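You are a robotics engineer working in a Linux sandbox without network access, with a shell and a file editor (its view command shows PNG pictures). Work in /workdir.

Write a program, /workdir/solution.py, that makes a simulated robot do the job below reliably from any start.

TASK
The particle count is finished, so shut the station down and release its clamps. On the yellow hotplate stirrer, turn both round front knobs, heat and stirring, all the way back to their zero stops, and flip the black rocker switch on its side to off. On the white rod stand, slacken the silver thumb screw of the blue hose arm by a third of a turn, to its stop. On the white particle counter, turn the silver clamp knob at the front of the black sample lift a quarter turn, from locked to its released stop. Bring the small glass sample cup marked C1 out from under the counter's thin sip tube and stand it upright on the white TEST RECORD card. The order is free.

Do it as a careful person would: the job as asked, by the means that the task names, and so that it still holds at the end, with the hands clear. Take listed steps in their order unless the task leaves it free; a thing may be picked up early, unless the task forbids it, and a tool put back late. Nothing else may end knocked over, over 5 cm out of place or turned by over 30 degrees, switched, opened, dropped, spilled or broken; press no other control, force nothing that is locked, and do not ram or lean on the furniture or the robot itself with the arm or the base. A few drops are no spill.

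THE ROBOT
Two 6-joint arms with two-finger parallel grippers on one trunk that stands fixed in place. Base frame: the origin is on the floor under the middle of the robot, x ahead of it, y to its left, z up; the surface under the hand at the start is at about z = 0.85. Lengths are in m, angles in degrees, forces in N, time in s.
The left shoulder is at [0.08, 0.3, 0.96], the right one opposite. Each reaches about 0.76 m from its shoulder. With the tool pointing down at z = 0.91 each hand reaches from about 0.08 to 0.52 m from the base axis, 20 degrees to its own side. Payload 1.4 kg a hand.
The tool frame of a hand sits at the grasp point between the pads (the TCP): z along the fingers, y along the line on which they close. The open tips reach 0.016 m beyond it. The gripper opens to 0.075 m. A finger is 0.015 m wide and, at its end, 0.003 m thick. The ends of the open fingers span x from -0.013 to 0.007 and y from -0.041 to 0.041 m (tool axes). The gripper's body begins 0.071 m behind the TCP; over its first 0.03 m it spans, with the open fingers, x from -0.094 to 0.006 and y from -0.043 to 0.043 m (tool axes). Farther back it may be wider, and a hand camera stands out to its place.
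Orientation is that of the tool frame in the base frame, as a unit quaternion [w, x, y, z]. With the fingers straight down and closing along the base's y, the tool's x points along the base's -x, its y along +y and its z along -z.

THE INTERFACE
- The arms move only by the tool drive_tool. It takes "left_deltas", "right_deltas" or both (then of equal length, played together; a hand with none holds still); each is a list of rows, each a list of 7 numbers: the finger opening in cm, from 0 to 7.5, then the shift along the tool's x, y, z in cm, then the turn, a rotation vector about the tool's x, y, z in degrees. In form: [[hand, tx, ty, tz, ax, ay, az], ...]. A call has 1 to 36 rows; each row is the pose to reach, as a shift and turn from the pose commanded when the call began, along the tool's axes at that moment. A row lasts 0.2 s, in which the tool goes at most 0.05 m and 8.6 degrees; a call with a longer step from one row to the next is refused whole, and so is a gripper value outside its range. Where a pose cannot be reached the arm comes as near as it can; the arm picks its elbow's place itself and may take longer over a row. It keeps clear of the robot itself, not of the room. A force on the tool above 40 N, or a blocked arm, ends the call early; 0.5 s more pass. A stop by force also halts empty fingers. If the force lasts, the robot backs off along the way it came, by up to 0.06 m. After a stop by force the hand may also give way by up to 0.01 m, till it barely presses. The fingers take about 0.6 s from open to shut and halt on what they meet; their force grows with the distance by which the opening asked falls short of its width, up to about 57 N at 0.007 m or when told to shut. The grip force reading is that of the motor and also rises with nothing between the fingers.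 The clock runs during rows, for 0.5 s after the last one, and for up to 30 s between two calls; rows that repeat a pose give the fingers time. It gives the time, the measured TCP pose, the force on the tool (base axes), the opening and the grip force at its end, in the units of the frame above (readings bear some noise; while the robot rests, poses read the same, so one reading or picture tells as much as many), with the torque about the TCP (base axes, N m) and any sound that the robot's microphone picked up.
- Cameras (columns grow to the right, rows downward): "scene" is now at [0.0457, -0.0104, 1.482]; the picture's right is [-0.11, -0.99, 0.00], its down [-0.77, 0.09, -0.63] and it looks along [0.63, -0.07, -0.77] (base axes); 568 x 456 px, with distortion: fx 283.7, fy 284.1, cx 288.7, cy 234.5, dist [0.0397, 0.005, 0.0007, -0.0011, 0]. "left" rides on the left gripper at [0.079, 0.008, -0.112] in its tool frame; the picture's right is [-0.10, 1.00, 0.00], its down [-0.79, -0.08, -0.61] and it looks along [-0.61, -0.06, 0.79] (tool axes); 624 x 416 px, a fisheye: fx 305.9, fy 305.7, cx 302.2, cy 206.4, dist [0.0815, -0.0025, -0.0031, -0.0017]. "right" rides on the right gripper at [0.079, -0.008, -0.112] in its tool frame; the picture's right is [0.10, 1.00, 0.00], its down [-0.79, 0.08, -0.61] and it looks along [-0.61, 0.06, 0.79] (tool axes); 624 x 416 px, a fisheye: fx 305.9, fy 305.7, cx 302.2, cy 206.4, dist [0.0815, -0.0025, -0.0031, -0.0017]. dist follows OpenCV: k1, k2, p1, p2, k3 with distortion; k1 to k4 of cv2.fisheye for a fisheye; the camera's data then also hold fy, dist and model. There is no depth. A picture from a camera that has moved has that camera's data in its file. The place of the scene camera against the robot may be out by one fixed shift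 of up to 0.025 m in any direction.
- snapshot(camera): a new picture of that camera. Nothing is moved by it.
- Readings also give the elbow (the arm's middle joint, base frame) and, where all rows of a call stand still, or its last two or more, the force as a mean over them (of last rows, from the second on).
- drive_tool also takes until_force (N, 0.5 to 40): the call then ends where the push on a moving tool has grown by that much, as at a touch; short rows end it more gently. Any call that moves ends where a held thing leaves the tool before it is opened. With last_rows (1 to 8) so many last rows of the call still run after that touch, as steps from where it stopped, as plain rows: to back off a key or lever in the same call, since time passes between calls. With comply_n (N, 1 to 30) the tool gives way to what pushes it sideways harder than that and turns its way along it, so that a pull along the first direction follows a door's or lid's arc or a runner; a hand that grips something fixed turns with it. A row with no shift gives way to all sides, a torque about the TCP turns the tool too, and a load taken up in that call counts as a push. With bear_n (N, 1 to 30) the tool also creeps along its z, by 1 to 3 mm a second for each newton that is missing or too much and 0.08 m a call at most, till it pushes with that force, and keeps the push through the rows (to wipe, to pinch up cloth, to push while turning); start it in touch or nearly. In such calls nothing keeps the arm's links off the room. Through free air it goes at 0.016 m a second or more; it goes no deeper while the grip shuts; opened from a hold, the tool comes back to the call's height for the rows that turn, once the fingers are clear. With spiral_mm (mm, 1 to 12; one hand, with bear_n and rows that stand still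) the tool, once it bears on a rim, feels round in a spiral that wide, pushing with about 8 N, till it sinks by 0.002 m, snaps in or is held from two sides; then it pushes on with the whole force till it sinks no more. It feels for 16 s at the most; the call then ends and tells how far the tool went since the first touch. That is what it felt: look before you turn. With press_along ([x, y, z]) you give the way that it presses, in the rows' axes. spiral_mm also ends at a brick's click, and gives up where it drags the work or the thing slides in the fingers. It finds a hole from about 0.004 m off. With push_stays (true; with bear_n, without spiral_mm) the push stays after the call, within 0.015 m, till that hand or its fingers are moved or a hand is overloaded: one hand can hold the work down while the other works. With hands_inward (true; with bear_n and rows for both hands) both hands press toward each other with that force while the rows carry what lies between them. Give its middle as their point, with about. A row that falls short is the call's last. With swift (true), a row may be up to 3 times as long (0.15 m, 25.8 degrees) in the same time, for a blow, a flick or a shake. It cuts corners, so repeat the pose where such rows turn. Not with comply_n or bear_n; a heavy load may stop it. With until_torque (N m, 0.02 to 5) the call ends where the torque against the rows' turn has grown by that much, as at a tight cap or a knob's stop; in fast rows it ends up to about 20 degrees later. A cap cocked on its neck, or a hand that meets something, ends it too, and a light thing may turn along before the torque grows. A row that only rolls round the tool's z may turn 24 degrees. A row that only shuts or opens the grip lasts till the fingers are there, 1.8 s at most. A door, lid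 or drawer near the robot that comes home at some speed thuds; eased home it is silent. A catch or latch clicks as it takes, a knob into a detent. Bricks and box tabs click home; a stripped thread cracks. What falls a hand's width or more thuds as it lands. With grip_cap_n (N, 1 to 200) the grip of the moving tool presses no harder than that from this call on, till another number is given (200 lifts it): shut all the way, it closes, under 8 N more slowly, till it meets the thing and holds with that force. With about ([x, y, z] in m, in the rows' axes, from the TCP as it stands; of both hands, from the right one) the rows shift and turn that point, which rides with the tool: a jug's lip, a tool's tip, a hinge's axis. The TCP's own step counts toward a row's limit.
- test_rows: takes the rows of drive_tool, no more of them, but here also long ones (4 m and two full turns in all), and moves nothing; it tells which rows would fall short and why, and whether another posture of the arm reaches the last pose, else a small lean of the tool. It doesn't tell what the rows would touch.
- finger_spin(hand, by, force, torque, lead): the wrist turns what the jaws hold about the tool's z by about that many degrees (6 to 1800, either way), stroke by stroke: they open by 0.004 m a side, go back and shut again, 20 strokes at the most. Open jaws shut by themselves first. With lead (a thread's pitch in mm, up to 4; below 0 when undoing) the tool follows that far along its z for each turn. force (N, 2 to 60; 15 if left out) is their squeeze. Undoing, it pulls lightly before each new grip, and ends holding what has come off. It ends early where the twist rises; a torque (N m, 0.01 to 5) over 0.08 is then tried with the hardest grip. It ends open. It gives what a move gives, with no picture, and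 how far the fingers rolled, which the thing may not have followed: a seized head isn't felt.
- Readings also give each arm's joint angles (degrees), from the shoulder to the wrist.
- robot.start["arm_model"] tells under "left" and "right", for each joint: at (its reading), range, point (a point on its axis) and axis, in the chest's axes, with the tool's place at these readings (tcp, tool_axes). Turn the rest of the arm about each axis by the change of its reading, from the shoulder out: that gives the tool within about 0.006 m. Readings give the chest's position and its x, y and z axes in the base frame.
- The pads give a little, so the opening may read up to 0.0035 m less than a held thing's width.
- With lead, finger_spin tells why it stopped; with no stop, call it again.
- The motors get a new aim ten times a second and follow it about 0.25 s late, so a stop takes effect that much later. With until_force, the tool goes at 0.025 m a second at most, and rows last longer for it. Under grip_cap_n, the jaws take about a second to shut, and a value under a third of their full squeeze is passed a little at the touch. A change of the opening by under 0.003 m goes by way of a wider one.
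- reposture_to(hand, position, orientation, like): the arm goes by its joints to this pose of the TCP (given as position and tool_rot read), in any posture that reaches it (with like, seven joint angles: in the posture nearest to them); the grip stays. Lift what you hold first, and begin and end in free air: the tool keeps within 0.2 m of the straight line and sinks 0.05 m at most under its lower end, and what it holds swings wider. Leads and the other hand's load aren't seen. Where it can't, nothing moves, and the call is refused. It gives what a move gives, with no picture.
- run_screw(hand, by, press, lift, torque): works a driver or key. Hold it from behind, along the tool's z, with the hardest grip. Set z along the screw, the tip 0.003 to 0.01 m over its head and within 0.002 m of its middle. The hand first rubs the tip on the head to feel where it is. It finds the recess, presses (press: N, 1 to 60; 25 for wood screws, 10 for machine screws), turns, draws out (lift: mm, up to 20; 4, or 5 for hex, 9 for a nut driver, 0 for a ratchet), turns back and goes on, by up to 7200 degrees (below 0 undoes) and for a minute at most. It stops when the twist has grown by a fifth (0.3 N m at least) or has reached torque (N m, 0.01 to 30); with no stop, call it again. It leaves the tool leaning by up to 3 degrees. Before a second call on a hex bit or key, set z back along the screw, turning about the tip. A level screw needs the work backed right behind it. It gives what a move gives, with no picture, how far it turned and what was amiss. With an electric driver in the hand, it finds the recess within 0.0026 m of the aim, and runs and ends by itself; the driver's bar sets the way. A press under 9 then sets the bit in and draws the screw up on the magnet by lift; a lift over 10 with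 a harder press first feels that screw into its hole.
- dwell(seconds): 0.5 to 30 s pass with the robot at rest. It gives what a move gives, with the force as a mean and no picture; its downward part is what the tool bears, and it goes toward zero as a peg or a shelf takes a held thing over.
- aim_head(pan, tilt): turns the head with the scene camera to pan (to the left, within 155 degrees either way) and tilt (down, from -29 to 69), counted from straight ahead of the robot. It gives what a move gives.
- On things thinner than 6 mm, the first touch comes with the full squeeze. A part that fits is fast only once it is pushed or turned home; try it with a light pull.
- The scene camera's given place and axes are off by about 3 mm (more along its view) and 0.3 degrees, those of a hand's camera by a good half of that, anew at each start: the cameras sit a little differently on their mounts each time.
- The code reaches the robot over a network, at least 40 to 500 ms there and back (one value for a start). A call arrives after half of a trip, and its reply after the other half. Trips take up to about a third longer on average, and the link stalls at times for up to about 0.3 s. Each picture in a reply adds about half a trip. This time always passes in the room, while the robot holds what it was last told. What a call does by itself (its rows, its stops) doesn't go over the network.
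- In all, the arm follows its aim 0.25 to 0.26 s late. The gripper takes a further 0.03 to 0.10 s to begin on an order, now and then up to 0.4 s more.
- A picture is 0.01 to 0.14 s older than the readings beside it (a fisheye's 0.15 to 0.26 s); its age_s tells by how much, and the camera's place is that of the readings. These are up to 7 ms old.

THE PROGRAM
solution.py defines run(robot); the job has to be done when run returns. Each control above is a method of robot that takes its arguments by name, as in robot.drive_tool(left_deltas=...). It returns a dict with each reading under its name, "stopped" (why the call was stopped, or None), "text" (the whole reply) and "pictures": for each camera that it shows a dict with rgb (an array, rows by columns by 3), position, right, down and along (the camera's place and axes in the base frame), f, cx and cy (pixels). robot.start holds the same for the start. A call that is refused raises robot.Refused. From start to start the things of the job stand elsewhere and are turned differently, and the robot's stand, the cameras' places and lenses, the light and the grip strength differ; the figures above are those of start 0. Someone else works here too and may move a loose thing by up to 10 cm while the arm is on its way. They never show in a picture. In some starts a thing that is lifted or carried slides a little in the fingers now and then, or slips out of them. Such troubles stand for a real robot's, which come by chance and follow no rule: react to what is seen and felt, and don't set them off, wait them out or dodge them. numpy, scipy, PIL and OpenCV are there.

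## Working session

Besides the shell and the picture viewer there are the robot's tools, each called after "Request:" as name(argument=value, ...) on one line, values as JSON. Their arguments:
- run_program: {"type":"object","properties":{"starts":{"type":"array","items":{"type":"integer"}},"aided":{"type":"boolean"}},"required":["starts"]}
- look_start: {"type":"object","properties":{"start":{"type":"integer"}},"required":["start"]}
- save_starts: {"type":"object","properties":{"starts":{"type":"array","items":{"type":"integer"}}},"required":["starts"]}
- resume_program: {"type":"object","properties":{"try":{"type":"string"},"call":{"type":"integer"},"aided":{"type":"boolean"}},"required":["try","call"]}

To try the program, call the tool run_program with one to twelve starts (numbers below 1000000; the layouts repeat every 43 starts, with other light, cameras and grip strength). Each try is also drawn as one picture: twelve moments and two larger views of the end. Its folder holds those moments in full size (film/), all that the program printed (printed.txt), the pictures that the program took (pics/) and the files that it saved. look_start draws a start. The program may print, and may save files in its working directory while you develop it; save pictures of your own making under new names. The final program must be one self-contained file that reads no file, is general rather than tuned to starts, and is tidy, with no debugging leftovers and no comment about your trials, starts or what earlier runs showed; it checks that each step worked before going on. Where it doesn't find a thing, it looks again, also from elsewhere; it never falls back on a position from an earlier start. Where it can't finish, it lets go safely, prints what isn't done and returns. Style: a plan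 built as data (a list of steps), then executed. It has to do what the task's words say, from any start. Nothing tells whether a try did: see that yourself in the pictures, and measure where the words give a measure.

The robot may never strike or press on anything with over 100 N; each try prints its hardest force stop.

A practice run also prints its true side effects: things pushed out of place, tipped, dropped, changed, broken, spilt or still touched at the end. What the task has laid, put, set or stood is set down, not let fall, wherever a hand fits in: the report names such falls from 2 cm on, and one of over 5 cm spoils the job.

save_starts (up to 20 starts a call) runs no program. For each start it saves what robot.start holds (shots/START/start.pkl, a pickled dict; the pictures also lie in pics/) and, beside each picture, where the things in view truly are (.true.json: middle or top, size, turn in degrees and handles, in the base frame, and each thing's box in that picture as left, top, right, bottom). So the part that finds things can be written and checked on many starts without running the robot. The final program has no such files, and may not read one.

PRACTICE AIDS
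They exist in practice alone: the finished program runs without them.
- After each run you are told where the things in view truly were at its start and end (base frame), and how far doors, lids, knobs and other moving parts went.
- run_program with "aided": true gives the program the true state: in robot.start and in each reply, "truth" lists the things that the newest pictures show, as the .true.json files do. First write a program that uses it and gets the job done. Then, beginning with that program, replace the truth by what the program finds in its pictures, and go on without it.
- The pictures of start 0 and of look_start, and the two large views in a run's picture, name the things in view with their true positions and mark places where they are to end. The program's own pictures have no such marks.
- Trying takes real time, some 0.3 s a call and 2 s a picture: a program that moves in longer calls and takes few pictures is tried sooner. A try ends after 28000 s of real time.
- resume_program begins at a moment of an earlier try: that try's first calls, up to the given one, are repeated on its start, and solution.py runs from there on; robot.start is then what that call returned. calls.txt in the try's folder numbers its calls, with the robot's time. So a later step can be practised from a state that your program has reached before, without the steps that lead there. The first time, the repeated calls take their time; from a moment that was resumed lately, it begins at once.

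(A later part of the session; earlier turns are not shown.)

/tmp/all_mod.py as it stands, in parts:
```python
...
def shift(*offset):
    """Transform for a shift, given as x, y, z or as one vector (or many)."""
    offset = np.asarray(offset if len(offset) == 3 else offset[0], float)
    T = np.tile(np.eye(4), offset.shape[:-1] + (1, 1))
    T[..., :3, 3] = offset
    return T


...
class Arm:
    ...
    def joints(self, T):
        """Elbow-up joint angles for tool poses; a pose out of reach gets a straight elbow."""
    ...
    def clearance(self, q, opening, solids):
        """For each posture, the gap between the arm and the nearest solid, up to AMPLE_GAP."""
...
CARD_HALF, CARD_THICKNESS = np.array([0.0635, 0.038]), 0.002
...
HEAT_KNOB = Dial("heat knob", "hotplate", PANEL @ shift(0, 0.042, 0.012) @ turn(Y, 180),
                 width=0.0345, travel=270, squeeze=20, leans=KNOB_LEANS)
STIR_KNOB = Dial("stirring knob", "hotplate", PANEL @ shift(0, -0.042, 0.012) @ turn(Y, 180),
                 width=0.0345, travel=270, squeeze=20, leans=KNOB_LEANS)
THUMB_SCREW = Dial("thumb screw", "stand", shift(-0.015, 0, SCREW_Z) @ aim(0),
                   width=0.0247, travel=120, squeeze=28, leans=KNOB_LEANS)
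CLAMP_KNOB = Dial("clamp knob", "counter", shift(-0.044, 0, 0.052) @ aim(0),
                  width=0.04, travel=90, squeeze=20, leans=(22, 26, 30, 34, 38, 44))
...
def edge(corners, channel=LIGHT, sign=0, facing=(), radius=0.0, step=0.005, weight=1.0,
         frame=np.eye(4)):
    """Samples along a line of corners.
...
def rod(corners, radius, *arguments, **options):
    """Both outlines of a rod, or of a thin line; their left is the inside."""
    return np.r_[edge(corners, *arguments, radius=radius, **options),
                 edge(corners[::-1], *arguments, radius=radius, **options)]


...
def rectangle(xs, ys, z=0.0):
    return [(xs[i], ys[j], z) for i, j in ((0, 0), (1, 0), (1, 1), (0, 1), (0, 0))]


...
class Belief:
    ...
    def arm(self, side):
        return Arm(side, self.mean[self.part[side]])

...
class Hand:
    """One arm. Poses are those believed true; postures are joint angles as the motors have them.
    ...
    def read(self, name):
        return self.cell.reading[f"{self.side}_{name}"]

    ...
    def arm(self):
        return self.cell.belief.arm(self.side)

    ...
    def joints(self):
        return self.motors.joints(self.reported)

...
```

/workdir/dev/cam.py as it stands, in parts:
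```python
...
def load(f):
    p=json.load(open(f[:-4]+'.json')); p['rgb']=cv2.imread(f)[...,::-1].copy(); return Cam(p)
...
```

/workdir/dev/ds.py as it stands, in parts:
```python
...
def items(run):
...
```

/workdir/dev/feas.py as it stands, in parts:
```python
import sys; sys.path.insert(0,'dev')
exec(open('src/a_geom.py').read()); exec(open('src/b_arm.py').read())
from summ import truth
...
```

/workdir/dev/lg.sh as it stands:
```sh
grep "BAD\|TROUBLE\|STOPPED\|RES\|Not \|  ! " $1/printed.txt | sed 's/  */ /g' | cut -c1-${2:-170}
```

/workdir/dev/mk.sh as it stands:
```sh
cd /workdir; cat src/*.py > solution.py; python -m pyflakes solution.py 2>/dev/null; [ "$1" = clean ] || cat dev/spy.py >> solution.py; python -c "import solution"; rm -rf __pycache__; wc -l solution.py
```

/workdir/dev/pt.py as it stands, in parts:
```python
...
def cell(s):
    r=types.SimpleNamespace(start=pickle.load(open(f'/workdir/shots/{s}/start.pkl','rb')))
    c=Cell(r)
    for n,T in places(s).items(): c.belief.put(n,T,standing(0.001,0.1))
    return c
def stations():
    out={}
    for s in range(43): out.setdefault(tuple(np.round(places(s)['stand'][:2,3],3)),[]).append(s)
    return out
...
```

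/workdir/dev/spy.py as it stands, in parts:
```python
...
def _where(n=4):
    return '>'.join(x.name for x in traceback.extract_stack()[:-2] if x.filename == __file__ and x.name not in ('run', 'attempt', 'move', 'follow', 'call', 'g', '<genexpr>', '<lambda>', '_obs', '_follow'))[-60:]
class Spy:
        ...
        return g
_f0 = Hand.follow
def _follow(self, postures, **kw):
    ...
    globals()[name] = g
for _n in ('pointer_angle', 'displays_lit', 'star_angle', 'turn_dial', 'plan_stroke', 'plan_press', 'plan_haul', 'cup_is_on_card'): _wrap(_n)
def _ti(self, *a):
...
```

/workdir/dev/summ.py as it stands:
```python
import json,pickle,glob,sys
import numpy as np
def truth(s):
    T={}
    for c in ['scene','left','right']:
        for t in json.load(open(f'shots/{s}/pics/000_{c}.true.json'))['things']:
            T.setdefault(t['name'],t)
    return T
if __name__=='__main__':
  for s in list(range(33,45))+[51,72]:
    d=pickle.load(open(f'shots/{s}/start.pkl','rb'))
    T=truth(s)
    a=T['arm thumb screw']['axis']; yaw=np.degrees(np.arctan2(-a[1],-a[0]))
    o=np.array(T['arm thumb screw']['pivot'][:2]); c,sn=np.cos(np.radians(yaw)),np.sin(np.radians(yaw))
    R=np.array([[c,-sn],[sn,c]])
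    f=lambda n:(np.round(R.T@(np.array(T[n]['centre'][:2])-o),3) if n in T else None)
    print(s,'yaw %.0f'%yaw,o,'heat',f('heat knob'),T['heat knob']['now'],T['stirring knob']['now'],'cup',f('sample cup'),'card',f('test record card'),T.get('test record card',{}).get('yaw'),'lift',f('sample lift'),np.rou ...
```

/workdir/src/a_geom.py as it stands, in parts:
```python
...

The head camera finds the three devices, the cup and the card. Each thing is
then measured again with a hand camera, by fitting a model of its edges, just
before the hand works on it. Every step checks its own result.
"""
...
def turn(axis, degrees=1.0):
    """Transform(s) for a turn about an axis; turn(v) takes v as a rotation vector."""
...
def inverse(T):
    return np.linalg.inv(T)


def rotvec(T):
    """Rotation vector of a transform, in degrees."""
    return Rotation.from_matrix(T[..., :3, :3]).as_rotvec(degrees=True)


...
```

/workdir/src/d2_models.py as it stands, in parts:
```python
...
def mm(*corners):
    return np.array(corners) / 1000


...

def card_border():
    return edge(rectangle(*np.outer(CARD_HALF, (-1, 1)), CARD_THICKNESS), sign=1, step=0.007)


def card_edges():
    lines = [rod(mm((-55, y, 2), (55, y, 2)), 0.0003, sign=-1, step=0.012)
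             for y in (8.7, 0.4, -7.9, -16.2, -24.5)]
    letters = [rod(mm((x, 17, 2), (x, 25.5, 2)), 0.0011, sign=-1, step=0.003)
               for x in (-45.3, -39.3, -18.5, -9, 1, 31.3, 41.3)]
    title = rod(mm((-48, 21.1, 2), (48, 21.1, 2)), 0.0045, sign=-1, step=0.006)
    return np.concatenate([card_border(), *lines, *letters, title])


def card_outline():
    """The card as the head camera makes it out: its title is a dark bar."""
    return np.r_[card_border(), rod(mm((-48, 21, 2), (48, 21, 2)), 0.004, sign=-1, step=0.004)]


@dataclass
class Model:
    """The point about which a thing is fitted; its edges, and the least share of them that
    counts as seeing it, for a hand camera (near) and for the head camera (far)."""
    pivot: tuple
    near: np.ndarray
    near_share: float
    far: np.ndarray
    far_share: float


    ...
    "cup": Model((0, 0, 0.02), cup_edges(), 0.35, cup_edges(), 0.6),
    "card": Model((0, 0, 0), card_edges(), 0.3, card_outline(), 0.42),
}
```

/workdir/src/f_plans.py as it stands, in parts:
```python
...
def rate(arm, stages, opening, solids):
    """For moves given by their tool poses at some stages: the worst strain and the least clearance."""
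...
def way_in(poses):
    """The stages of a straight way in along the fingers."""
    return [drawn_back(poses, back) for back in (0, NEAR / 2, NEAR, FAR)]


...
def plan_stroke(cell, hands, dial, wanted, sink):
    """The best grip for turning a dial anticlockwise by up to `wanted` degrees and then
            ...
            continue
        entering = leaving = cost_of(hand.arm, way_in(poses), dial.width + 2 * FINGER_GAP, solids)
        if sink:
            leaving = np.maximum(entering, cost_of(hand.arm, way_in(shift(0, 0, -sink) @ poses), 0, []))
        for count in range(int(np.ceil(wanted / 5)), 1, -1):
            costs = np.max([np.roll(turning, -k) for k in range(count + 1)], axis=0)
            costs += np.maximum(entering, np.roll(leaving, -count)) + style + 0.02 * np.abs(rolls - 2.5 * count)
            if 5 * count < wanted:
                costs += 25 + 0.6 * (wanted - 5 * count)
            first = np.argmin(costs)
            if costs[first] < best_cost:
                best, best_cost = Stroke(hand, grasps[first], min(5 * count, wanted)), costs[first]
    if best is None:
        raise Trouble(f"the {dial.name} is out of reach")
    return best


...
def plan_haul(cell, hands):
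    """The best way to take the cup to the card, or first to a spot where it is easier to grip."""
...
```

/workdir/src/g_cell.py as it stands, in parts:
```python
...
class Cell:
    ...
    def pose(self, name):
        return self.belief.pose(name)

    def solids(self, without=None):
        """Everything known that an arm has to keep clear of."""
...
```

```bash
cd /workdir && python - <<'EOF'
p='src/d2_models.py'; s=open(p).read()
old=s[s.index("def card_border"):s.index("@dataclass\nclass Model")]
new='''def card_edges():
    border = edge(rectangle(*np.outer(CARD_HALF, (-1, 1)), CARD_THICKNESS), sign=1, step=0.007)
    lines = [rod(mm((-55, y, 2), (55, y, 2)), 0.0003, sign=-1, step=0.012)
             for y in (8.7, 0.4, -7.9, -16.2, -24.5)]
    letters = [rod(mm((x, 17, 2), (x, 25.5, 2)), 0.0011, sign=-1, step=0.003)
               for x in (-45.3, -39.3, -18.5, -9, 1, 31.3, 41.3)]
    title = rod(mm((-48, 21.1, 2), (48, 21.1, 2)), 0.0045, sign=-1, step=0.006)
    return np.concatenate([border, *lines, *letters, title])


'''
s=s.replace(old,new)
s=s.replace('''    far: np.ndarray
    far_share: float
''','''    far: np.ndarray = None
    far_share: float = None
''').replace("card_edges(), 0.3, card_outline(), 0.42)","card_edges(), 0.3)")
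open(p,'w').write(s)
p='src/a_geom.py'; s=open(p).read()
s=s.replace('''The head camera finds the three devices, the cup and the card. Each thing is
then measured again with a hand camera, by fitting a model of its edges, just
before the hand works on it. Every step checks its own result.''','''The head camera finds the three devices. Each thing is then measured with a
hand camera, by fitting a model of its edges, just before the hand works on it.
Every step checks its own result.''')
open(p,'w').write(s)
p='dev/spy.py'; s=open(p).read()
old=s[s.index("_f0 = Hand.follow"):s.index("_fe0 = ")]
new='''def _say(self, point=None):
    print('%3d %6.1f %s %-40s lag %s rot %s el %.0f op %.1f F %s z %.4f' % (self.cell.robot.n, self.cell.reading['time'], self.side[0], _where()[-40:], np.round(1000 * (self.lag if point is None else self.pose[:3, 3] - point), 1), np.round(rotvec(inverse(self.aim) @ self.pose), 1), self.joints[2], 1000 * self.read('opening'), self.read('wrist_force'), self.pose[2, 3]))
_m0, _t0 = Hand.move, Hand.trim
def _follow(self, postures, **kw):
    _m0(self, postures, **kw); _say(self)
def _obs(self, point, tolerance):
    n = self.cell.robot.n
    try: _t0(self, point, tolerance)
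    finally:
        if self.cell.robot.n > n: print('    trimmed x%d' % (self.cell.robot.n - n), np.round(1000 * (self.pose[:3, 3] - point), 1))
Hand.move, Hand.trim = _follow, _obs
'''
s=s.replace(old,new).replace("'_obs', '_follow')","'_obs', '_follow', '_say', 'command', '_where')").replace("'plan_press', ","'plan_press', 'press_switch', ")
open(p,'w').write(s)
EOF
sh dev/mk.sh; cat dev/fin.py; cat > dev/p3.py <<'EOF'
from pt import *
for k,v in sorted(stations().items()):
    c=cell(v[0]); t=time.time(); out=[]
    for d,w,sink in ((HEAT_KNOB,135,0),(STIR_KNOB,150,0),(THUMB_SCREW,135,0.068),(CLAMP_KNOB,105,0)):
        try:
            p=plan_stroke(c,c.hands,d,w,sink); q=p.hand.arm.joints(c.pose(d.device)@d.frame@turn(Z,-np.linspace(0,p.degrees,6))@p.grasp)
            out.append('%s %3.0f l%2.0f el %2.0f/%2.0f'%(p.hand.side[0],p.degrees,np.degrees(np.arccos(p.grasp[2,2])),q[0,2],q[:,2].min()))
        except Trouble as e: out.append(str(e))
    print(np.array(k),'%2d'%v[0],' | '.join(out),'%.1fs'%(time.time()-t))
for s in range(43):
    c=cell(s)
    if 'cup' not in c.belief.origin or 'card' not in c.belief.origin: print(s,'-'); continue
    try:
        h=plan_haul(c,c.hands); T=c.pose('cup')@h.grasp; q=h.hand.arm.joints(T)
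        print(s,h.hand.side[0],'el %.0f op %.0f gap %.1f'%(q[2],1000*h.opening,1000*h.hand.arm.clearance(q,h.opening,c.solids('cup'))[0]),'' if h.to_card else 'DETOUR',end='; ')
    except Trouble as e: print(s,e)
EOF
python dev/p3.py
```

```text
1852 solution.py
import pickle,sys,numpy as np
for run in sys.argv[1:]:
    L=pickle.load(open(run+'/log.pkl','rb')); T={}; H={}
    for e in L:
        if e['kind']!='fit':
            for t in e['out'].get('truth') or []:
                T[t['name']]=t
                if 'now' in t:
                    h=H.setdefault(t['name'],[])
                    if not h or abs(h[-1][1]-t['now'])>(0.002 if t['moves']=='slides' else 0.6): h.append((e['n'],t['now']))
    print(run)
    for k,h in H.items():
        if len(h)>1 or 'switch' in k: print('  ',k,h[:14], '...' if len(h)>14 else '', h[-1])
[ 0.503 -0.727]  1 r 135 l 0 el 75/54 | r 150 l 0 el 86/69 | r 135 l 0 el 94/89 | r 105 l27 el 51/51 0.8s
[ 0.62  -0.208]  2 r 135 l 0 el 79/54 | r 150 l 0 el 95/76 | r 135 l 0 el 108/101 | r 105 l26 el 85/85 2.3s
[ 0.62  -0.008] 11 l 135 l 0 el 95/91 | l 150 l 0 el 81/77 | l 135 l 0 el 65/65 | r 105 l26 el 132/132 0.8s
[0.62  0.092]  4 l 135 l 0 el 104/97 | l 150 l 0 el 97/91 | l 135 l 0 el 88/87 | r 105 l34 el 137/134 1.2s
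[ 0.67  -0.358]  8 r 135 l 0 el 87/71 | r 150 l 0 el 90/78 | r 135 l 0 el 92/89 | r  70 l23 el 62/62 0.9s
[ 0.67  -0.058]  7 l 135 l 0 el 71/66 | l 150 l10 el 68/68 | r 135 l 0 el 81/65 | r 105 l26 el 113/113 1.4s
[ 0.67  -0.008]  0 l 135 l 0 el 80/73 | l 150 l 0 el 64/57 | r 135 l 0 el 70/49 | r 105 l34 el 113/112 0.7s
[0.67  0.142] 24 l 135 l 0 el 90/80 | l 150 l 0 el 87/78 | l 135 l 0 el 82/80 | r 105 l34 el 129/118 0.9s
[0.67  0.242] 29 l 135 l 0 el 87/71 | l 150 l 0 el 90/78 | l 135 l 0 el 92/89 | r 105 l34 el 130/103 1.1s
[ 0.72  -0.108] 27 l 135 l10 el 56/56 | l 150 l38 el 35/35 | r 135 l 0 el 71/55 | r 105 l26 el 90/90 1.6s
[ 0.72  -0.058]  3 l 135 l10 el 67/67 | l 150 l20 el 50/50 | r 135 l10 el 65/60 | r 105 l34 el 90/90 2.2s
[ 0.72  -0.008]  9 l 135 l 0 el 58/49 | l 150 l10 el 58/58 | r 135 l20 el 51/51 | r 105 l34 el 99/99 1.7s
[0.72  0.042] 13 l 135 l 0 el 65/56 | l 150 l10 el 67/67 | l 135 l10 el 55/55 | r 105 l34 el 107/106 1.2s
[0.72  0.092] 19 l 135 l 0 el 71/59 | l 150 l 0 el 62/49 | l 135 l 0 el 53/51 | r 105 l34 el 112/108 1.4s
[ 0.77  -0.158] 34 l 135 l38 el 37/36 | r 125 l38 el 49/46 | r 135 l10 el 59/56 | r 105 l26 el 60/60 1.7s
[ 0.77  -0.058] 14 l 135 l20 el 51/50 | l 120 l38 el 53/52 | r 135 l20 el 35/35 | r 105 l27 el 89/89 2.0s
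[ 0.77  -0.008] 10 l 135 l10 el 48/48 | l 150 l30 el 43/36 | r  30 l38 el 37/36 | r 105 l34 el 84/83 1.5s
[0.77  0.042]  5 l 135 l10 el 54/54 | l 150 l20 el 49/46 | l 135 l20 el 25/25 | r 105 l34 el 91/90 1.6s
0 r el 107 op 75 gap 7.5 ; 1 r el 86 op 75 gap 7.8 ; 2 r el 109 op 75 gap 9.5 ; 3 r el 77 op 75 gap 7.0 ; 4 r el 119 op 69 gap 7.2 ; 5 r el 71 op 75 gap 8.2 ; 6 r el 61 op 75 gap 9.0 ; 7 r el 100 op 75 gap 7.1 DETOUR; 8 r el 70 op 75 gap 7.9 ; 9 r el 99 op 75 gap 9.6 DETOUR; 10 r el 65 op 75 gap 8.3 ; 11 r el 99 op 75 gap 6.5 ; 12 r el 62 op 75 gap 9.0 ; 13 r el 93 op 75 gap 7.4 ; 14 r el 80 op 64 gap 3.3 ; 15 r el 113 op 75 gap 8.6 DETOUR; 16 r el 105 op 64 gap 4.2 DETOUR; 17 r el 111 op 75 gap 7.4 DETOUR; 18 r el 73 op 75 gap 8.1 ; 19 r el 89 op 75 gap 2.6 ; 20 r el 50 op 75 gap 10.1 DETOUR; 21 r el 82 op 64 gap 4.3 ; 22 r el 78 op 64 gap 2.7 ; 23 r el 103 op 75 gap 7.1 ; 24 r el 106 op 75 gap 2.3 DETOUR; 25 r el 73 op 75 gap 8.7 ; 26 r el 112 op 75 gap 6.8 DETOUR; 27 r el 85 op 75 gap 9.0 ; 28 r el 61 op 75 gap 9.0 ; 29 l el 76 op 75 gap 2.3 DETOUR; 30 r el 113 op 69 gap 5.4 ; 31 r el 99 op 64 gap 3.5 ; 32 r el 103 op 75 gap 7.7 ; 33 r el 78 op 75 gap 7.1 ; 34 r el 64 op 75 gap 4.2 ; 35 r el 57 op 75 gap 7.9 ; 36 r el 71 op 75 gap 7.2 ; 37 r el 65 op 75 gap 7.1 ; 38 r el 114 op 75 gap 10.7 DETOUR; 39 r el 77 op 75 gap 7.5 ; 40 r el 69 op 75 gap 8.4 ; 41 r el 92 op 75 gap 9.1 ; 42 r el 94 op 75 gap 9.2 ; 
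```

```bash
cd /workdir && cat > dev/p4.py <<'EOF'
from pt import *
for s,dial in ((10,THUMB_SCREW),(5,THUMB_SCREW),(14,THUMB_SCREW),(27,STIR_KNOB),(34,HEAT_KNOB),(10,STIR_KNOB)):
    c=cell(s); rolls=np.arange(180,-180,-5); solids=c.solids(dial.name); print(s,dial.name)
    res={}
    for hand,lean,(tilt,short) in product(c.hands,(0,10,20,30,38,44,-10,-20,-30,-38,-44),((0,.007),(0,.0105),(7,.009),(-7,.009),(7,.0115),(-7,.0115))):
        P=c.pose(dial.device)@dial.frame@turn(Z,rolls)@turn(Y,lean)@turn(X,tilt)@shift(0,0,-short)
        st,g=rate(hand.arm,way_in(P),dial.width+0.022,solids); el=hand.arm.joints(P)[:,2]*(np.isfinite(st)&(g>0.003))
        for n in (6,9,12,15,18,27):
            m=np.min([np.roll(el,-k) for k in range(n+1)],0).max()
            key=(n,short>0.011)
            if m>res.get(key,(0,))[0]: res[key]=(round(m),hand.side[0],lean,tilt,short)
    for n in (6,9,12,15,18,27): print('  ',5*n,res.get((n,False)),res.get((n,True)))
EOF
python dev/p4.py
```

```text
10 thumb screw
   30 (36, 'r', -38, 0, 0.0105) (37, 'r', -38, -7, 0.0115)
   45 (32, 'r', -38, 0, 0.0105) (32, 'r', -38, -7, 0.0115)
   60 (24, 'r', -30, 0, 0.0105) (27, 'r', -30, -7, 0.0115)
   75 None None
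   90 None None
   135 None None
5 thumb screw
   30 (47, 'l', -38, 0, 0.0105) (48, 'l', -38, 7, 0.0115)
   45 (45, 'l', -30, 0, 0.0105) (46, 'l', -30, 7, 0.0115)
   60 (42, 'l', -30, 0, 0.0105) (43, 'l', -30, 7, 0.0115)
   75 (38, 'l', -30, 0, 0.0105) (40, 'l', -20, 7, 0.0115)
   90 (35, 'l', -20, 7, 0.009) (38, 'l', -20, 7, 0.0115)
   135 (26, 'l', -20, 7, 0.009) (29, 'l', -20, 7, 0.0115)
14 thumb screw
   30 (51, 'r', -38, 0, 0.0105) (52, 'r', -38, 7, 0.0115)
   45 (49, 'r', -30, 0, 0.0105) (50, 'r', -30, -7, 0.0115)
   60 (47, 'r', -30, 0, 0.0105) (48, 'r', -30, -7, 0.0115)
   75 (44, 'r', -30, 0, 0.0105) (45, 'r', -30, -7, 0.0115)
   90 (42, 'r', -20, -7, 0.009) (44, 'r', -20, -7, 0.0115)
   135 (36, 'r', -20, -7, 0.009) (38, 'r', -20, -7, 0.0115)
27 stirring knob
   30 (88, 'l', -44, 0, 0.0105) (47, 'l', -10, 7, 0.0115)
   45 (86, 'l', -38, 0, 0.0105) (46, 'l', -10, 7, 0.0115)
   60 (83, 'l', -38, 0, 0.0105) (43, 'l', -10, 7, 0.0115)
   75 (79, 'l', -38, 0, 0.0105) (37, 'l', -10, 7, 0.0115)
   90 (74, 'l', -38, 0, 0.0105) (27, 'l', -10, 7, 0.0115)
   135 (53, 'l', -38, 0, 0.0105) None
34 heat knob
   30 (79, 'l', -38, 0, 0.0105) (23, 'l', -10, 7, 0.0115)
   45 (77, 'l', -38, 0, 0.0105) None
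   60 (74, 'l', -38, 0, 0.0105) None
   75 (70, 'l', -38, 0, 0.0105) None
   90 (64, 'l', -38, 0, 0.0105) None
   135 (36, 'l', -38, 0, 0.0105) None
10 stirring knob
   30 (88, 'l', -38, 0, 0.0105) (50, 'l', -10, 7, 0.0115)
   45 (86, 'l', -38, 0, 0.0105) (49, 'l', -10, 7, 0.0115)
   60 (84, 'l', -38, 0, 0.0105) (46, 'l', -10, 7, 0.0115)
   75 (80, 'l', -38, 0, 0.0105) (40, 'l', -10, 7, 0.0115)
   90 (76, 'l', -38, 0, 0.0105) (32, 'l', -10, 7, 0.0115)
   135 (54, 'l', -38, 0, 0.0105) None
```

```bash
cd /workdir && sed -i 's/costs += 25 + 0.6 \* (wanted - 5 \* count)/costs += 15 + 0.45 * (wanted - 5 * count)/' src/f_plans.py && sh dev/mk.sh
```

```text
1852 solution.py
```

Request:
run_program(starts=[130,134,107,120], aided=true)

```text
start 130: the program ran to its end; ended at 275 s after 161 calls; force stops 0; side effects: none; picture: runs/018_start130/film.png
truly, at the start (base frame, m): heat knob middle [0.558, -0.499, 0.901], turned to 120.0 degrees (shut 0.0, open 270.0); stirring knob middle [0.501, -0.561, 0.901], turned to 135.0 degrees (shut 0.0, open 270.0); arm thumb screw middle [0.493, -0.717, 1.152], turned to 0.0 degrees (shut 0.0, open 120.0); lift clamp knob middle [0.141, -0.91, 0.902], turned to 0.0 degrees (shut 0.0, open 90.0); sample cup middle [0.209, -0.864, 0.892], turned -146.0 degrees; test record card middle [0.216, -0.66, 0.851], turned -62.0 degrees; sample lift middle [0.199, -0.909, 0.884], slid to -0.0 (shut 0.0, open 0.035); tube stand middle [0.535, -0.815, 1.21], turned -135.0 degrees; control key middle [0.015, -0.993, 0.873], slid to -0.0 (shut 0.0, open 0.003); shift key middle [0.024, -1.012, 0.874], slid to -0.0 (shut 0.0, open 0.003); caps lock key middle [0.042, -1.02, 0.876], slid to -0.0 (shut 0.0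, open 0.003); tab key middle [0.059, -1.03, 0.878], slid to -0.0 (shut 0.0, open 0.003); function key middle [0.002, -1.01, 0.873], slid to -0.0 (shut 0.0, open 0.003); grave key middle [0.076, -1.038, 0.88], slid to -0.0 (shut 0.0, open 0.003); system key middle [-0.01, -1.025, 0.873], slid to -0.0 (shut 0.0, open 0.003); letter a key middle [0.026, -1.041, 0.876], slid to -0.0 (shut 0.0, open 0.003)
truly, at the end (base frame, m): heat knob middle [0.558, -0.499, 0.901], turned to 0.0 degrees (shut 0.0, open 270.0); stirring knob middle [0.501, -0.561, 0.901], turned to 0.0 degrees (shut 0.0, open 270.0); arm thumb screw middle [0.493, -0.716, 1.084], turned to 120.0 degrees (shut 0.0, open 120.0); lift clamp knob middle [0.141, -0.91, 0.902], turned to 89.9 degrees (shut 0.0, open 90.0); sample cup middle [0.219, -0.659, 0.87], turned -146.0 degrees; test record card middle [0.216, -0.661, 0.851], turned -62.0 degrees; blue hose arm middle [0.538, -0.714, 1.097], turned to -0.0 degrees (shut 0.0, open 110.0)
truly, parts that move: heat knob turns from 0 (shut) to 270 (open) degrees: 120 at the start, -0 to 120 on the way, 0 at the end; stirring knob turns from 0 (shut) to 270 (open) degrees: 135 at the start, -0 to 135 on the way, 0 at the end; arm thumb screw turns from 0 (shut) to 120 (open) degrees: 0 at the start, 0 to 120 on the way, 120 at the end; lift clamp knob turns from 0 (shut) to 90 (open) degrees: 0 at the start, 0 to 90 on the way, 89.9 at the end; sample lift slides from 0 (shut) to 35 (open) mm: -0 at the start, -0 to -0 on the way, -0 at the end; control key slides from 0 (shut) to 3 (open) mm: -0 at the start, -0 to -0 on the way, -0 at the end; shift key slides from 0 (shut) to 3 (open) mm: -0 at the start, -0 to -0 on the way, -0 at the end;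 caps lock key slides from 0 (shut) to 3 (open) mm: -0 at the start, -0 to -0 on the way, -0 at the end

start 134: the program ran to its end; ended at 701 s after 328 calls; force stops 0; side effects: record card was pushed out of place; picture: runs/018_start134/film.png
truly, at the start (base frame, m): heat knob middle [0.648, 0.241, 0.901], turned to 120.0 degrees (shut 0.0, open 270.0); stirring knob middle [0.651, 0.157, 0.901], turned to 135.0 degrees (shut 0.0, open 270.0); arm thumb screw middle [0.755, 0.042, 1.152], turned to 0.0 degrees (shut 0.0, open 120.0); lift clamp knob middle [0.643, -0.344, 0.902], turned to 0.0 degrees (shut 0.0, open 90.0); sample cup middle [0.662, -0.251, 0.892], turned -137.0 degrees; test record card middle [0.567, -0.137, 0.851], turned -174.0 degrees; sample lift middle [0.684, -0.302, 0.884], slid to -0.0 (shut 0.0, open 0.035); control key middle [0.613, -0.492, 0.873], slid to -0.0 (shut 0.0, open 0.003); function key middle [0.616, -0.513, 0.873], slid to -0.0 (shut 0.0, open 0.003); shift key middle [0.633, -0.499, 0.874], slid to -0.0 (shut 0.0, open 0.003); caps lock key middle [0.651, -0.491, 0.876], slid to -0.0 (shut 0.0, open 0.003); system key middle [0.618, -0.532, 0.873], slid to -0.0 (shut 0.0, open 0.003); tab key middle [0.67, -0.487, 0.878], slid to -0.0 (shut 0.0, open 0.003); letter z key middle [0.637, -0.529, 0.874], slid to -0.0 (shut 0.0, open 0.003); alt key middle [0.621, -0.55, 0.873], slid to -0.0 (shut 0.0, open 0.003); letter a key middle [0.654, -0.517, 0.876], slid to -0.0 (shut 0.0, open 0.003)
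truly, at the end (base frame, m): heat knob middle [0.648, 0.241, 0.901], turned to 0.0 degrees (shut 0.0, open 270.0); stirring knob middle [0.651, 0.157, 0.901], turned to 0.0 degrees (shut 0.0, open 270.0); arm thumb screw middle [0.756, 0.042, 1.083], turned to 120.0 degrees (shut 0.0, open 120.0); lift clamp knob middle [0.643, -0.344, 0.902], turned to 90.0 degrees (shut 0.0, open 90.0); sample cup middle [0.524, -0.017, 0.87], turned -134.0 degrees; test record card middle [0.525, -0.017, 0.851], turned -177.0 degrees; control key middle [0.613, -0.492, 0.873], slid to -0.0 (shut 0.0, open 0.003); function key middle [0.616, -0.513, 0.873], slid to -0.0 (shut 0.0, open 0.003); system key middle [0.618, -0.532, 0.873], slid to -0.0 (shut 0.0, open 0.003); shift key middle [0.633, -0.499, 0.874], slid to -0.0 (shut 0.0, open 0.003); alt key middle [0.621, -0.55, 0.873], slid to -0.0 (shut 0.0, open 0.003); letter z key middle [0.637, -0.529, 0.874], slid to -0.0 (shut 0.0, open 0.003)
truly, parts that move: heat knob turns from 0 (shut) to 270 (open) degrees: 120 at the start, -0 to 120 on the way, 0 at the end; stirring knob turns from 0 (shut) to 270 (open) degrees: 135 at the start, -0 to 135 on the way, 0 at the end; arm thumb screw turns from 0 (shut) to 120 (open) degrees: 0 at the start, 0 to 120 on the way, 120 at the end; lift clamp knob turns from 0 (shut) to 90 (open) degrees: 0 at the start, 0 to 90 on the way, 90 at the end; sample lift slides from 0 (shut) to 35 (open) mm: -0 at the start, -0 to -0 on the way, -0 at the end; control key slides from 0 (shut) to 3 (open) mm: -0 at the start, -0 to -0 on the way, -0 at the end; function key slides from 0 (shut) to 3 (open) mm: -0 at the start, -0 to -0 on the way, -0 at the end; shift key slides from 0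 (shut) to 3 (open) mm: -0 at the start, -0 to -0 on the way, -0 at the end

start 107: the program ran to its end; ended at 539 s after 288 calls; force stops 0; side effects: none; picture: runs/018_start107/film.png
truly, at the start (base frame, m): heat knob middle [0.648, 0.191, 0.901], turned to 120.0 degrees (shut 0.0, open 270.0); stirring knob middle [0.651, 0.107, 0.901], turned to 135.0 degrees (shut 0.0, open 270.0); arm thumb screw middle [0.755, -0.008, 1.152], turned to 0.0 degrees (shut 0.0, open 120.0); lift clamp knob middle [0.643, -0.394, 0.902], turned to 0.0 degrees (shut 0.0, open 90.0); sample cup middle [0.66, -0.334, 0.892], turned 77.0 degrees; test record card middle [0.589, -0.132, 0.851], turned 37.0 degrees; sample lift middle [0.684, -0.352, 0.884], slid to -0.0 (shut 0.0, open 0.035); control key middle [0.613, -0.542, 0.873], slid to -0.0 (shut 0.0, open 0.003); function key middle [0.616, -0.563, 0.873], slid to -0.0 (shut 0.0, open 0.003); shift key middle [0.633, -0.549, 0.874], slid to -0.0 (shut 0.0, open 0.003); caps lock key middle [0.651, -0.541, 0.876], slid to -0.0 (shut 0.0, open 0.003); system key middle [0.618, -0.582, 0.873], slid to -0.0 (shut 0.0, open 0.003); tab key middle [0.67, -0.537, 0.878], slid to -0.0 (shut 0.0, open 0.003); letter z key middle [0.637, -0.579, 0.874], slid to -0.0 (shut 0.0, open 0.003); grave key middle [0.688, -0.53, 0.88], slid to -0.0 (shut 0.0, open 0.003); letter a key middle [0.654, -0.567, 0.876], slid to -0.0 (shut 0.0, open 0.003)
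truly, at the end (base frame, m): heat knob middle [0.648, 0.191, 0.901], turned to 0.1 degrees (shut 0.0, open 270.0); stirring knob middle [0.651, 0.107, 0.901], turned to 0.0 degrees (shut 0.0, open 270.0); stirrer power switch middle [0.776, 0.261, 0.902], turned to -9.8 degrees (shut -13.0, open 13.0); arm thumb screw middle [0.755, -0.007, 1.083], turned to 120.0 degrees (shut 0.0, open 120.0); lift clamp knob middle [0.643, -0.394, 0.902], turned to 90.0 degrees (shut 0.0, open 90.0); sample cup middle [0.589, -0.126, 0.87], turned 78.0 degrees; test record card middle [0.59, -0.131, 0.851], turned 37.0 degrees; control key middle [0.613, -0.542, 0.873], slid to -0.0 (shut 0.0, open 0.003); function key middle [0.616, -0.563, 0.873], slid to -0.0 (shut 0.0, open 0.003)
truly, parts that move: heat knob turns from 0 (shut) to 270 (open) degrees: 120 at the start, -0 to 120 on the way, 0.1 at the end; stirring knob turns from 0 (shut) to 270 (open) degrees: 135 at the start, -0 to 135.2 on the way, 0 at the end; arm thumb screw turns from 0 (shut) to 120 (open) degrees: 0 at the start, 0 to 120 on the way, 120 at the end; lift clamp knob turns from 0 (shut) to 90 (open) degrees: 0 at the start, 0 to 90 on the way, 90 at the end; sample lift slides from 0 (shut) to 35 (open) mm: -0 at the start, -0 to -0 on the way, -0 at the end; control key slides from 0 (shut) to 3 (open) mm: -0 at the start, -0 to -0 on the way, -0 at the end; function key slides from 0 (shut) to 3 (open) mm: -0 at the start, -0 to -0 on the way, -0 at the end; shift key slides from 0 (shut) to 3 (open) mm: -0 at the start, -0 to -0 on the way, -0 at the end

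start 120: the program ran to its end; ended at 554 s after 319 calls; force stops 0; side effects: none; picture: runs/018_start120/film.png
truly, at the start (base frame, m): heat knob middle [0.648, 0.041, 0.901], turned to 120.0 degrees (shut 0.0, open 270.0); stirring knob middle [0.651, -0.043, 0.901], turned to 135.0 degrees (shut 0.0, open 270.0); stirrer power switch middle [0.775, 0.111, 0.902], turned to 13.0 degrees (shut -13.0, open 13.0); arm thumb screw middle [0.755, -0.158, 1.152], turned to 0.0 degrees (shut 0.0, open 120.0); lift clamp knob middle [0.643, -0.544, 0.902], turned to 0.0 degrees (shut 0.0, open 90.0); sample cup middle [0.677, -0.475, 0.892], turned 110.0 degrees; test record card middle [0.558, -0.2, 0.851], turned -175.0 degrees; sample lift middle [0.684, -0.502, 0.884], slid to -0.0 (shut 0.0, open 0.035); control key middle [0.613, -0.692, 0.873], slid to -0.0 (shut 0.0, open 0.003)
truly, at the end (base frame, m): heat knob middle [0.648, 0.041, 0.901], turned to 0.1 degrees (shut 0.0, open 270.0); stirring knob middle [0.651, -0.043, 0.901], turned to 0.0 degrees (shut 0.0, open 270.0); stirrer power switch middle [0.776, 0.111, 0.902], turned to -13.0 degrees (shut -13.0, open 13.0); arm thumb screw middle [0.756, -0.157, 1.082], turned to 120.0 degrees (shut 0.0, open 120.0); lift clamp knob middle [0.643, -0.544, 0.902], turned to 90.0 degrees (shut 0.0, open 90.0); sample cup middle [0.56, -0.199, 0.87], turned 113.0 degrees; test record card middle [0.559, -0.2, 0.851], turned -175.0 degrees
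truly, parts that move: heat knob turns from 0 (shut) to 270 (open) degrees: 120 at the start, -0 to 120 on the way, 0.1 at the end; stirring knob turns from 0 (shut) to 270 (open) degrees: 135 at the start, -0 to 135 on the way, 0 at the end; stirrer power switch turns from -13 (shut) to 13 (open) degrees: 13 at the start, -13 to 13 on the way, -13 at the end; arm thumb screw turns from 0 (shut) to 120 (open) degrees: 0 at the start, 0 to 120 on the way, 120 at the end; lift clamp knob turns from 0 (shut) to 90 (open) degrees: 0 at the start, 0 to 90 on the way, 90 at the end; sample lift slides from 0 (shut) to 35 (open) mm: -0 at the start, -0 to -0 on the way, -0 at the end; control key slides from 0 (shut) to 3 (open) mm: -0 at the start, -0 to -0 on the way, -0 at the end; blue hose arm turns from 0 (shut) to 110 (open) degrees: 0 at the start, 0 to 0.9 on the way, -0 at the end
```

```bash
cd /workdir && python dev/fin.py runs/018_* | cut -c1-260; sh dev/lg.sh runs/018_start134 130; python - <<'EOF'
import pickle,numpy as np
L=pickle.load(open('runs/018_start134/log.pkl','rb')); last={}
for e in L:
    if e['kind']!='fit':
        for t in e['out'].get('truth') or []:
            if t['name'] in('test record card','sample cup'):
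                c=np.array(t['centre'])
                if t['name'] not in last or np.linalg.norm(c-last[t['name']])>0.004: print(e['n'],e['where'][-30:],t['name'],c,t.get('yaw')); last[t['name']]=c
EOF
```

```text
runs/018_start107
   heat knob [(1, 120.0), (24, -0.0)]  (24, -0.0)
   stirring knob [(1, 135.0), (48, -0.0)]  (48, -0.0)
   arm thumb screw [(1, 0.0), (107, 9.4), (130, 38.4), (173, 120.0)]  (173, 120.0)
   lift clamp knob [(1, 0.0), (257, 86.2), (273, 90.0)]  (273, 90.0)
   boss sleeve [(12, -0.0), (131, -0.0032), (132, -0.0071), (133, -0.0103), (134, -0.0129), (135, -0.0155), (136, -0.0186), (137, -0.0208), (138, -0.0234), (141, -0.0271), (142, -0.0303), (143, -0.0325), (144, -0.0358), (146, -0.04)] ... (156, -0.0679)
   stirrer power switch [(15, 13.0), (62, 4.7), (75, 2.8), (88, -10.5), (89, -9.8)]  (89, -9.8)
runs/018_start120
   heat knob [(1, 120.0), (24, 6.1), (44, -0.0)]  (44, -0.0)
   stirring knob [(1, 135.0), (68, 11.8), (84, -0.0)]  (84, -0.0)
   stirrer power switch [(1, 13.0), (100, -13.0)]  (100, -13.0)
   arm thumb screw [(1, 0.0), (147, 120.0)]  (147, 120.0)
   lift clamp knob [(1, 0.0), (197, 1.5), (205, 2.5), (286, 88.8), (304, 90.0)]  (304, 90.0)
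   blue hose arm [(7, 0.0), (148, 0.7), (169, -0.0)]  (169, -0.0)
   boss sleeve [(9, -0.0), (147, -0.0082), (148, -0.0151), (150, -0.0185), (151, -0.0212), (152, -0.0238), (153, -0.0276), (154, -0.0306), (156, -0.0362), (157, -0.0398), (158, -0.042), (159, -0.0453), (160, -0.0481), (161, -0.0503)] ... (169, -0.0693)
runs/018_start130
   heat knob [(1, 120.0), (19, -0.0)]  (19, -0.0)
   stirring knob [(1, 135.0), (40, -0.0)]  (40, -0.0)
   arm thumb screw [(1, 0.0), (59, 120.0)]  (59, 120.0)
   lift clamp knob [(1, 0.0), (146, 90.0)]  (146, 90.0)
   blue hose arm [(2, 0.0), (59, 2.4), (80, 1.3), (82, 0.3)]  (82, 0.3)
   boss sleeve [(9, -0.0), (59, -0.0123), (60, -0.0144), (61, -0.0167), (62, -0.0209), (63, -0.024), (64, -0.0267), (65, -0.0307), (66, -0.0338), (67, -0.0368), (68, -0.0396), (69, -0.0432), (70, -0.0453), (71, -0.0489)] ... (82, -0.0675)
   stirrer power switch [(12, 13.0)]  (12, 13.0)
runs/018_start134
   heat knob [(1, 120.0), (21, -0.0)]  (21, -0.0)
   stirring knob [(1, 135.0), (46, -0.0)]  (46, -0.0)
   arm thumb screw [(1, 0.0), (183, 120.0)]  (183, 120.0)
   lift clamp knob [(1, 0.0), (297, 86.4), (313, 90.0)]  (313, 90.0)
   blue hose arm [(7, 0.0), (183, 1.4), (198, 0.6)]  (198, 0.6)
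   boss sleeve [(9, -0.0), (183, -0.0152), (184, -0.0297), (185, -0.0331), (186, -0.0359), (187, -0.0394), (188, -0.0432), (190, -0.0483), (191, -0.0521), (192, -0.0555), (193, -0.0588), (194, -0.0618), (195, -0.065), (198, -0.067)] ... (206, -0.069)
   stirrer power switch [(12, 13.0), (60, 11.8), (61, 12.7)]  (61, 12.7)
 9 RES pointer_angle 122.31747425484072 0.0s
 9 RES plan_stroke left 137 lean 10 0.4s
 24 RES turn_dial heat knob 135.4 True 3.7s
 27 RES pointer_angle -1.2697793262163657 0.0s
 30 RES pointer_angle 134.59019108980198 0.0s
 30 RES plan_stroke left 150 lean 20 0.8s
 49 RES turn_dial stirring knob 148.1 True 2.3s
 52 RES pointer_angle 1.7964305367339648 0.0s
 52 RES plan_press left [ 0.88 -0.41 -0.26] 0.0s
 55 FIT left hotplate BAD 0.23 16 m2 0.5 step [-1.2 1.5 -1.3 0.3 -0.1 0.2] n 1 2.5s
 58 FIT left hotplate BAD 0.26 4 m2 0.2 step [ 0.5 -0. -0.7 -0. -0. 0.1] n 1 0.4s
 62 RES press_switch False 3.1s
 65 RES displays_lit True 0.0s
 65 RES plan_press left [ 0.88 -0.41 -0.26] 0.0s
 68 FIT left hotplate BAD 0.22 16 m2 0.5 step [-1.3 1.4 -1.6 0.3 -0.1 0.2] n 1 0.5s
 71 FIT left hotplate BAD 0.31 4 m2 0.2 step [ 0.5 0. 1.3 -0.1 0. -0.1] n 1 0.5s
 75 RES press_switch False 1.2s
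 78 RES displays_lit True 0.0s
 78 RES plan_press left [ 0.88 -0.41 -0.26] 0.0s
 81 FIT left hotplate BAD 0.24 17 m2 0.7 step [-1.5 1.8 -1.6 0.4 -0.2 0.2] n 1 1.2s
 84 FIT left hotplate BAD 0.27 4 m2 0.2 step [ 0.4 0.1 1.2 -0.1 0. -0.1] n 1 0.5s
 88 RES press_switch False 2.0s
 91 RES displays_lit True 0.0s
 91 TROUBLE the displays are still lit @ switch_off
 91 RES plan_press left [ 0.88 -0.41 -0.26] 0.0s
 94 FIT left hotplate BAD 0.22 16 m2 0.6 step [-1.3 1.5 -1.5 0.3 -0.1 0.2] n 1 0.8s
 97 FIT left hotplate BAD 0.30 4 m2 0.2 step [ 0.4 0.2 1.2 -0.1 0. -0.1] n 1 1.5s
101 RES press_switch False 2.6s
104 RES displays_lit True 0.0s
104 RES plan_press left [ 0.88 -0.41 -0.26] 0.0s
107 FIT left hotplate BAD 0.23 17 m2 1.0 step [-1.8 2. -2.1 0.5 -0.2 0.3] n 1 0.9s
110 FIT left hotplate BAD 0.32 4 m2 0.1 step [ 0.3 0.1 1. -0.1 0. -0.1] n 1 1.3s
114 RES press_switch False 2.4s
117 RES displays_lit True 0.0s
117 RES plan_press left [ 0.88 -0.41 -0.26] 0.0s
120 FIT left hotplate BAD 0.10 8 m2 0.4 step [-0.9 1.1 -1.2 0.2 -0.1 0.2] n 1 0.9s
123 FIT left hotplate BAD 0.29 4 m2 0.3 step [-0. 0.7 1.1 -0. -0. -0.1] n 1 1.4s
127 RES press_switch False 2.6s
130 RES displays_lit True 0.0s
130 TROUBLE the displays are still lit @ switch_off
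130 RES plan_press left [ 0.88 -0.41 -0.26] 0.0s
133 FIT left hotplate BAD 0.11 8 m2 0.2 step [-0.7 0.9 -0.9 0.2 -0.1 0.1] n 1 1.5s
136 FIT left hotplate BAD 0.32 4 m2 0.2 step [ 0.1 0.4 1. -0. 0. -0.1] n 1 1.3s
140 RES press_switch False 3.0s
143 RES displays_lit True 0.0s
143 RES plan_press left [ 0.88 -0.41 -0.26] 0.0s
146 FIT left hotplate BAD 0.22 16 m2 0.7 step [-1.6 1.7 -1.6 0.4 -0.2 0.2] n 1 1.6s
149 FIT left hotplate BAD 0.31 4 m2 0.1 step [ 0. 0.4 0.9 -0. -0. -0.1] n 1 2.0s
153 RES press_switch False 3.8s
156 RES displays_lit True 0.0s
156 RES plan_press left [ 0.88 -0.41 -0.26] 0.0s
159 FIT left hotplate BAD 0.13 9 m2 0.6 step [-1.2 1.4 -1.5 0.3 -0.1 0.2] n 1 2.2s
162 FIT left hotplate BAD 0.32 4 m2 0.2 step [-0.1 0.7 1. 0. -0. -0.1] n 1 1.8s
166 RES press_switch False 4.3s
169 RES displays_lit True 0.0s
169 TROUBLE the displays are still lit @ switch_off
Not done: switch the hotplate off (the displays are still lit)
169 RES plan_stroke left 135 lean 20 0.9s
172 RES plan_stroke left 135 lean 20 0.6s
209 RES turn_dial thumb screw 132.4 True 5.0s
219 FIT right card BAD 0.09 21 m2 0.6 step [-7.5 3. -0.7 0.1 0.1 0.4] n 1 1.1s
219 RES cup_is_on_card False [-81.6 123.6 25. ] 0.0s
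219 RES plan_haul right [ 0.74 0. -0.67] op 0.075 card True cup in C [-0.022 0.093 0.024] 0.4s
239 FIT right card BAD 0.17 39 m2 9.8 step [-13.6 27. 1.5 0.3 -0.1 0. ] n 1 0.5s
255 FIT right card BAD 0.19 42 m2 14.1 step [-10.9 32.7 0.2 0.3 0.1 -3.6] n 1 0.4s
255 RES cup_is_on_card False [-26.6 60.4 -1.2] 0.0s
255 RES plan_haul right [ 0.64 0.21 -0.74] op 0.075 card True cup in C [-0.132 0.264 -0. ] 0.3s
286 RES cup_is_on_card True [ 1.1 -3.1 0.2] 0.0s
286 RES plan_stroke right 85 lean 26 0.5s
300 RES turn_dial clamp knob 85.1 False 1.7s
303 RES star_angle 86.56233342897828 0.0s
303 RES plan_stroke right 25 lean 26 0.1s
316 RES turn_dial clamp knob 23.7 True 1.3s
319 RES star_angle 90.343079596972 0.1s
325 RES cup_is_on_card True [ 0.1 -2.3 0.3] 0.0s
1 survey>glide sample cup [ 0.662 -0.251  0.892] -137.0
1 survey>glide test record card [ 0.567 -0.137  0.851] -174.0
230 aul_cup>carry_cup>settle>glide sample cup [ 0.587 -0.256  0.89 ] -137.0
232 haul_cup>carry_cup>settle>trim sample cup [ 0.588 -0.256  0.881] -135.0
233 aul_cup>carry_cup>settle>glide sample cup [ 0.588 -0.256  0.873] -135.0
234 haul_cup>carry_cup>settle>trim sample cup [ 0.586 -0.256  0.868] -135.0
236 aul_cup>carry_cup>settle>glide sample cup [ 0.561 -0.138  0.868] -135.0
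236 aul_cup>carry_cup>settle>glide test record card [ 0.554 -0.073  0.851] -173.0
241 aul_cup>carry_cup>settle>glide sample cup [ 0.587 -0.136  0.871] -135.0
243 aul_cup>carry_cup>settle>glide sample cup [ 0.551 -0.076  0.871] -134.0
243 aul_cup>carry_cup>settle>glide test record card [ 0.523 -0.019  0.853] -177.0
244 cup>lower_until_it_rests>glide test record card [ 0.524 -0.019  0.859] -177.0
248 move_cup>haul_cup>let_go test record card [ 0.524 -0.017  0.852] -177.0
266 aul_cup>carry_cup>settle>glide sample cup [ 0.55  -0.078  0.876] -134.0
267 haul_cup>carry_cup>settle>trim sample cup [ 0.552 -0.077  0.884] -134.0
268 aul_cup>carry_cup>settle>glide sample cup [ 0.52  -0.02   0.889] -134.0
269 haul_cup>carry_cup>settle>trim sample cup [ 0.519 -0.02   0.884] -134.0
273 cup>lower_until_it_rests>glide sample cup [ 0.521 -0.019  0.88 ] -134.0
274 cup>lower_until_it_rests>glide sample cup [ 0.521 -0.019  0.876] -134.0
275 cup>lower_until_it_rests>glide sample cup [ 0.521 -0.019  0.872] -134.0
279 move_cup>haul_cup>let_go sample cup [ 0.524 -0.017  0.87 ] -134.0
```

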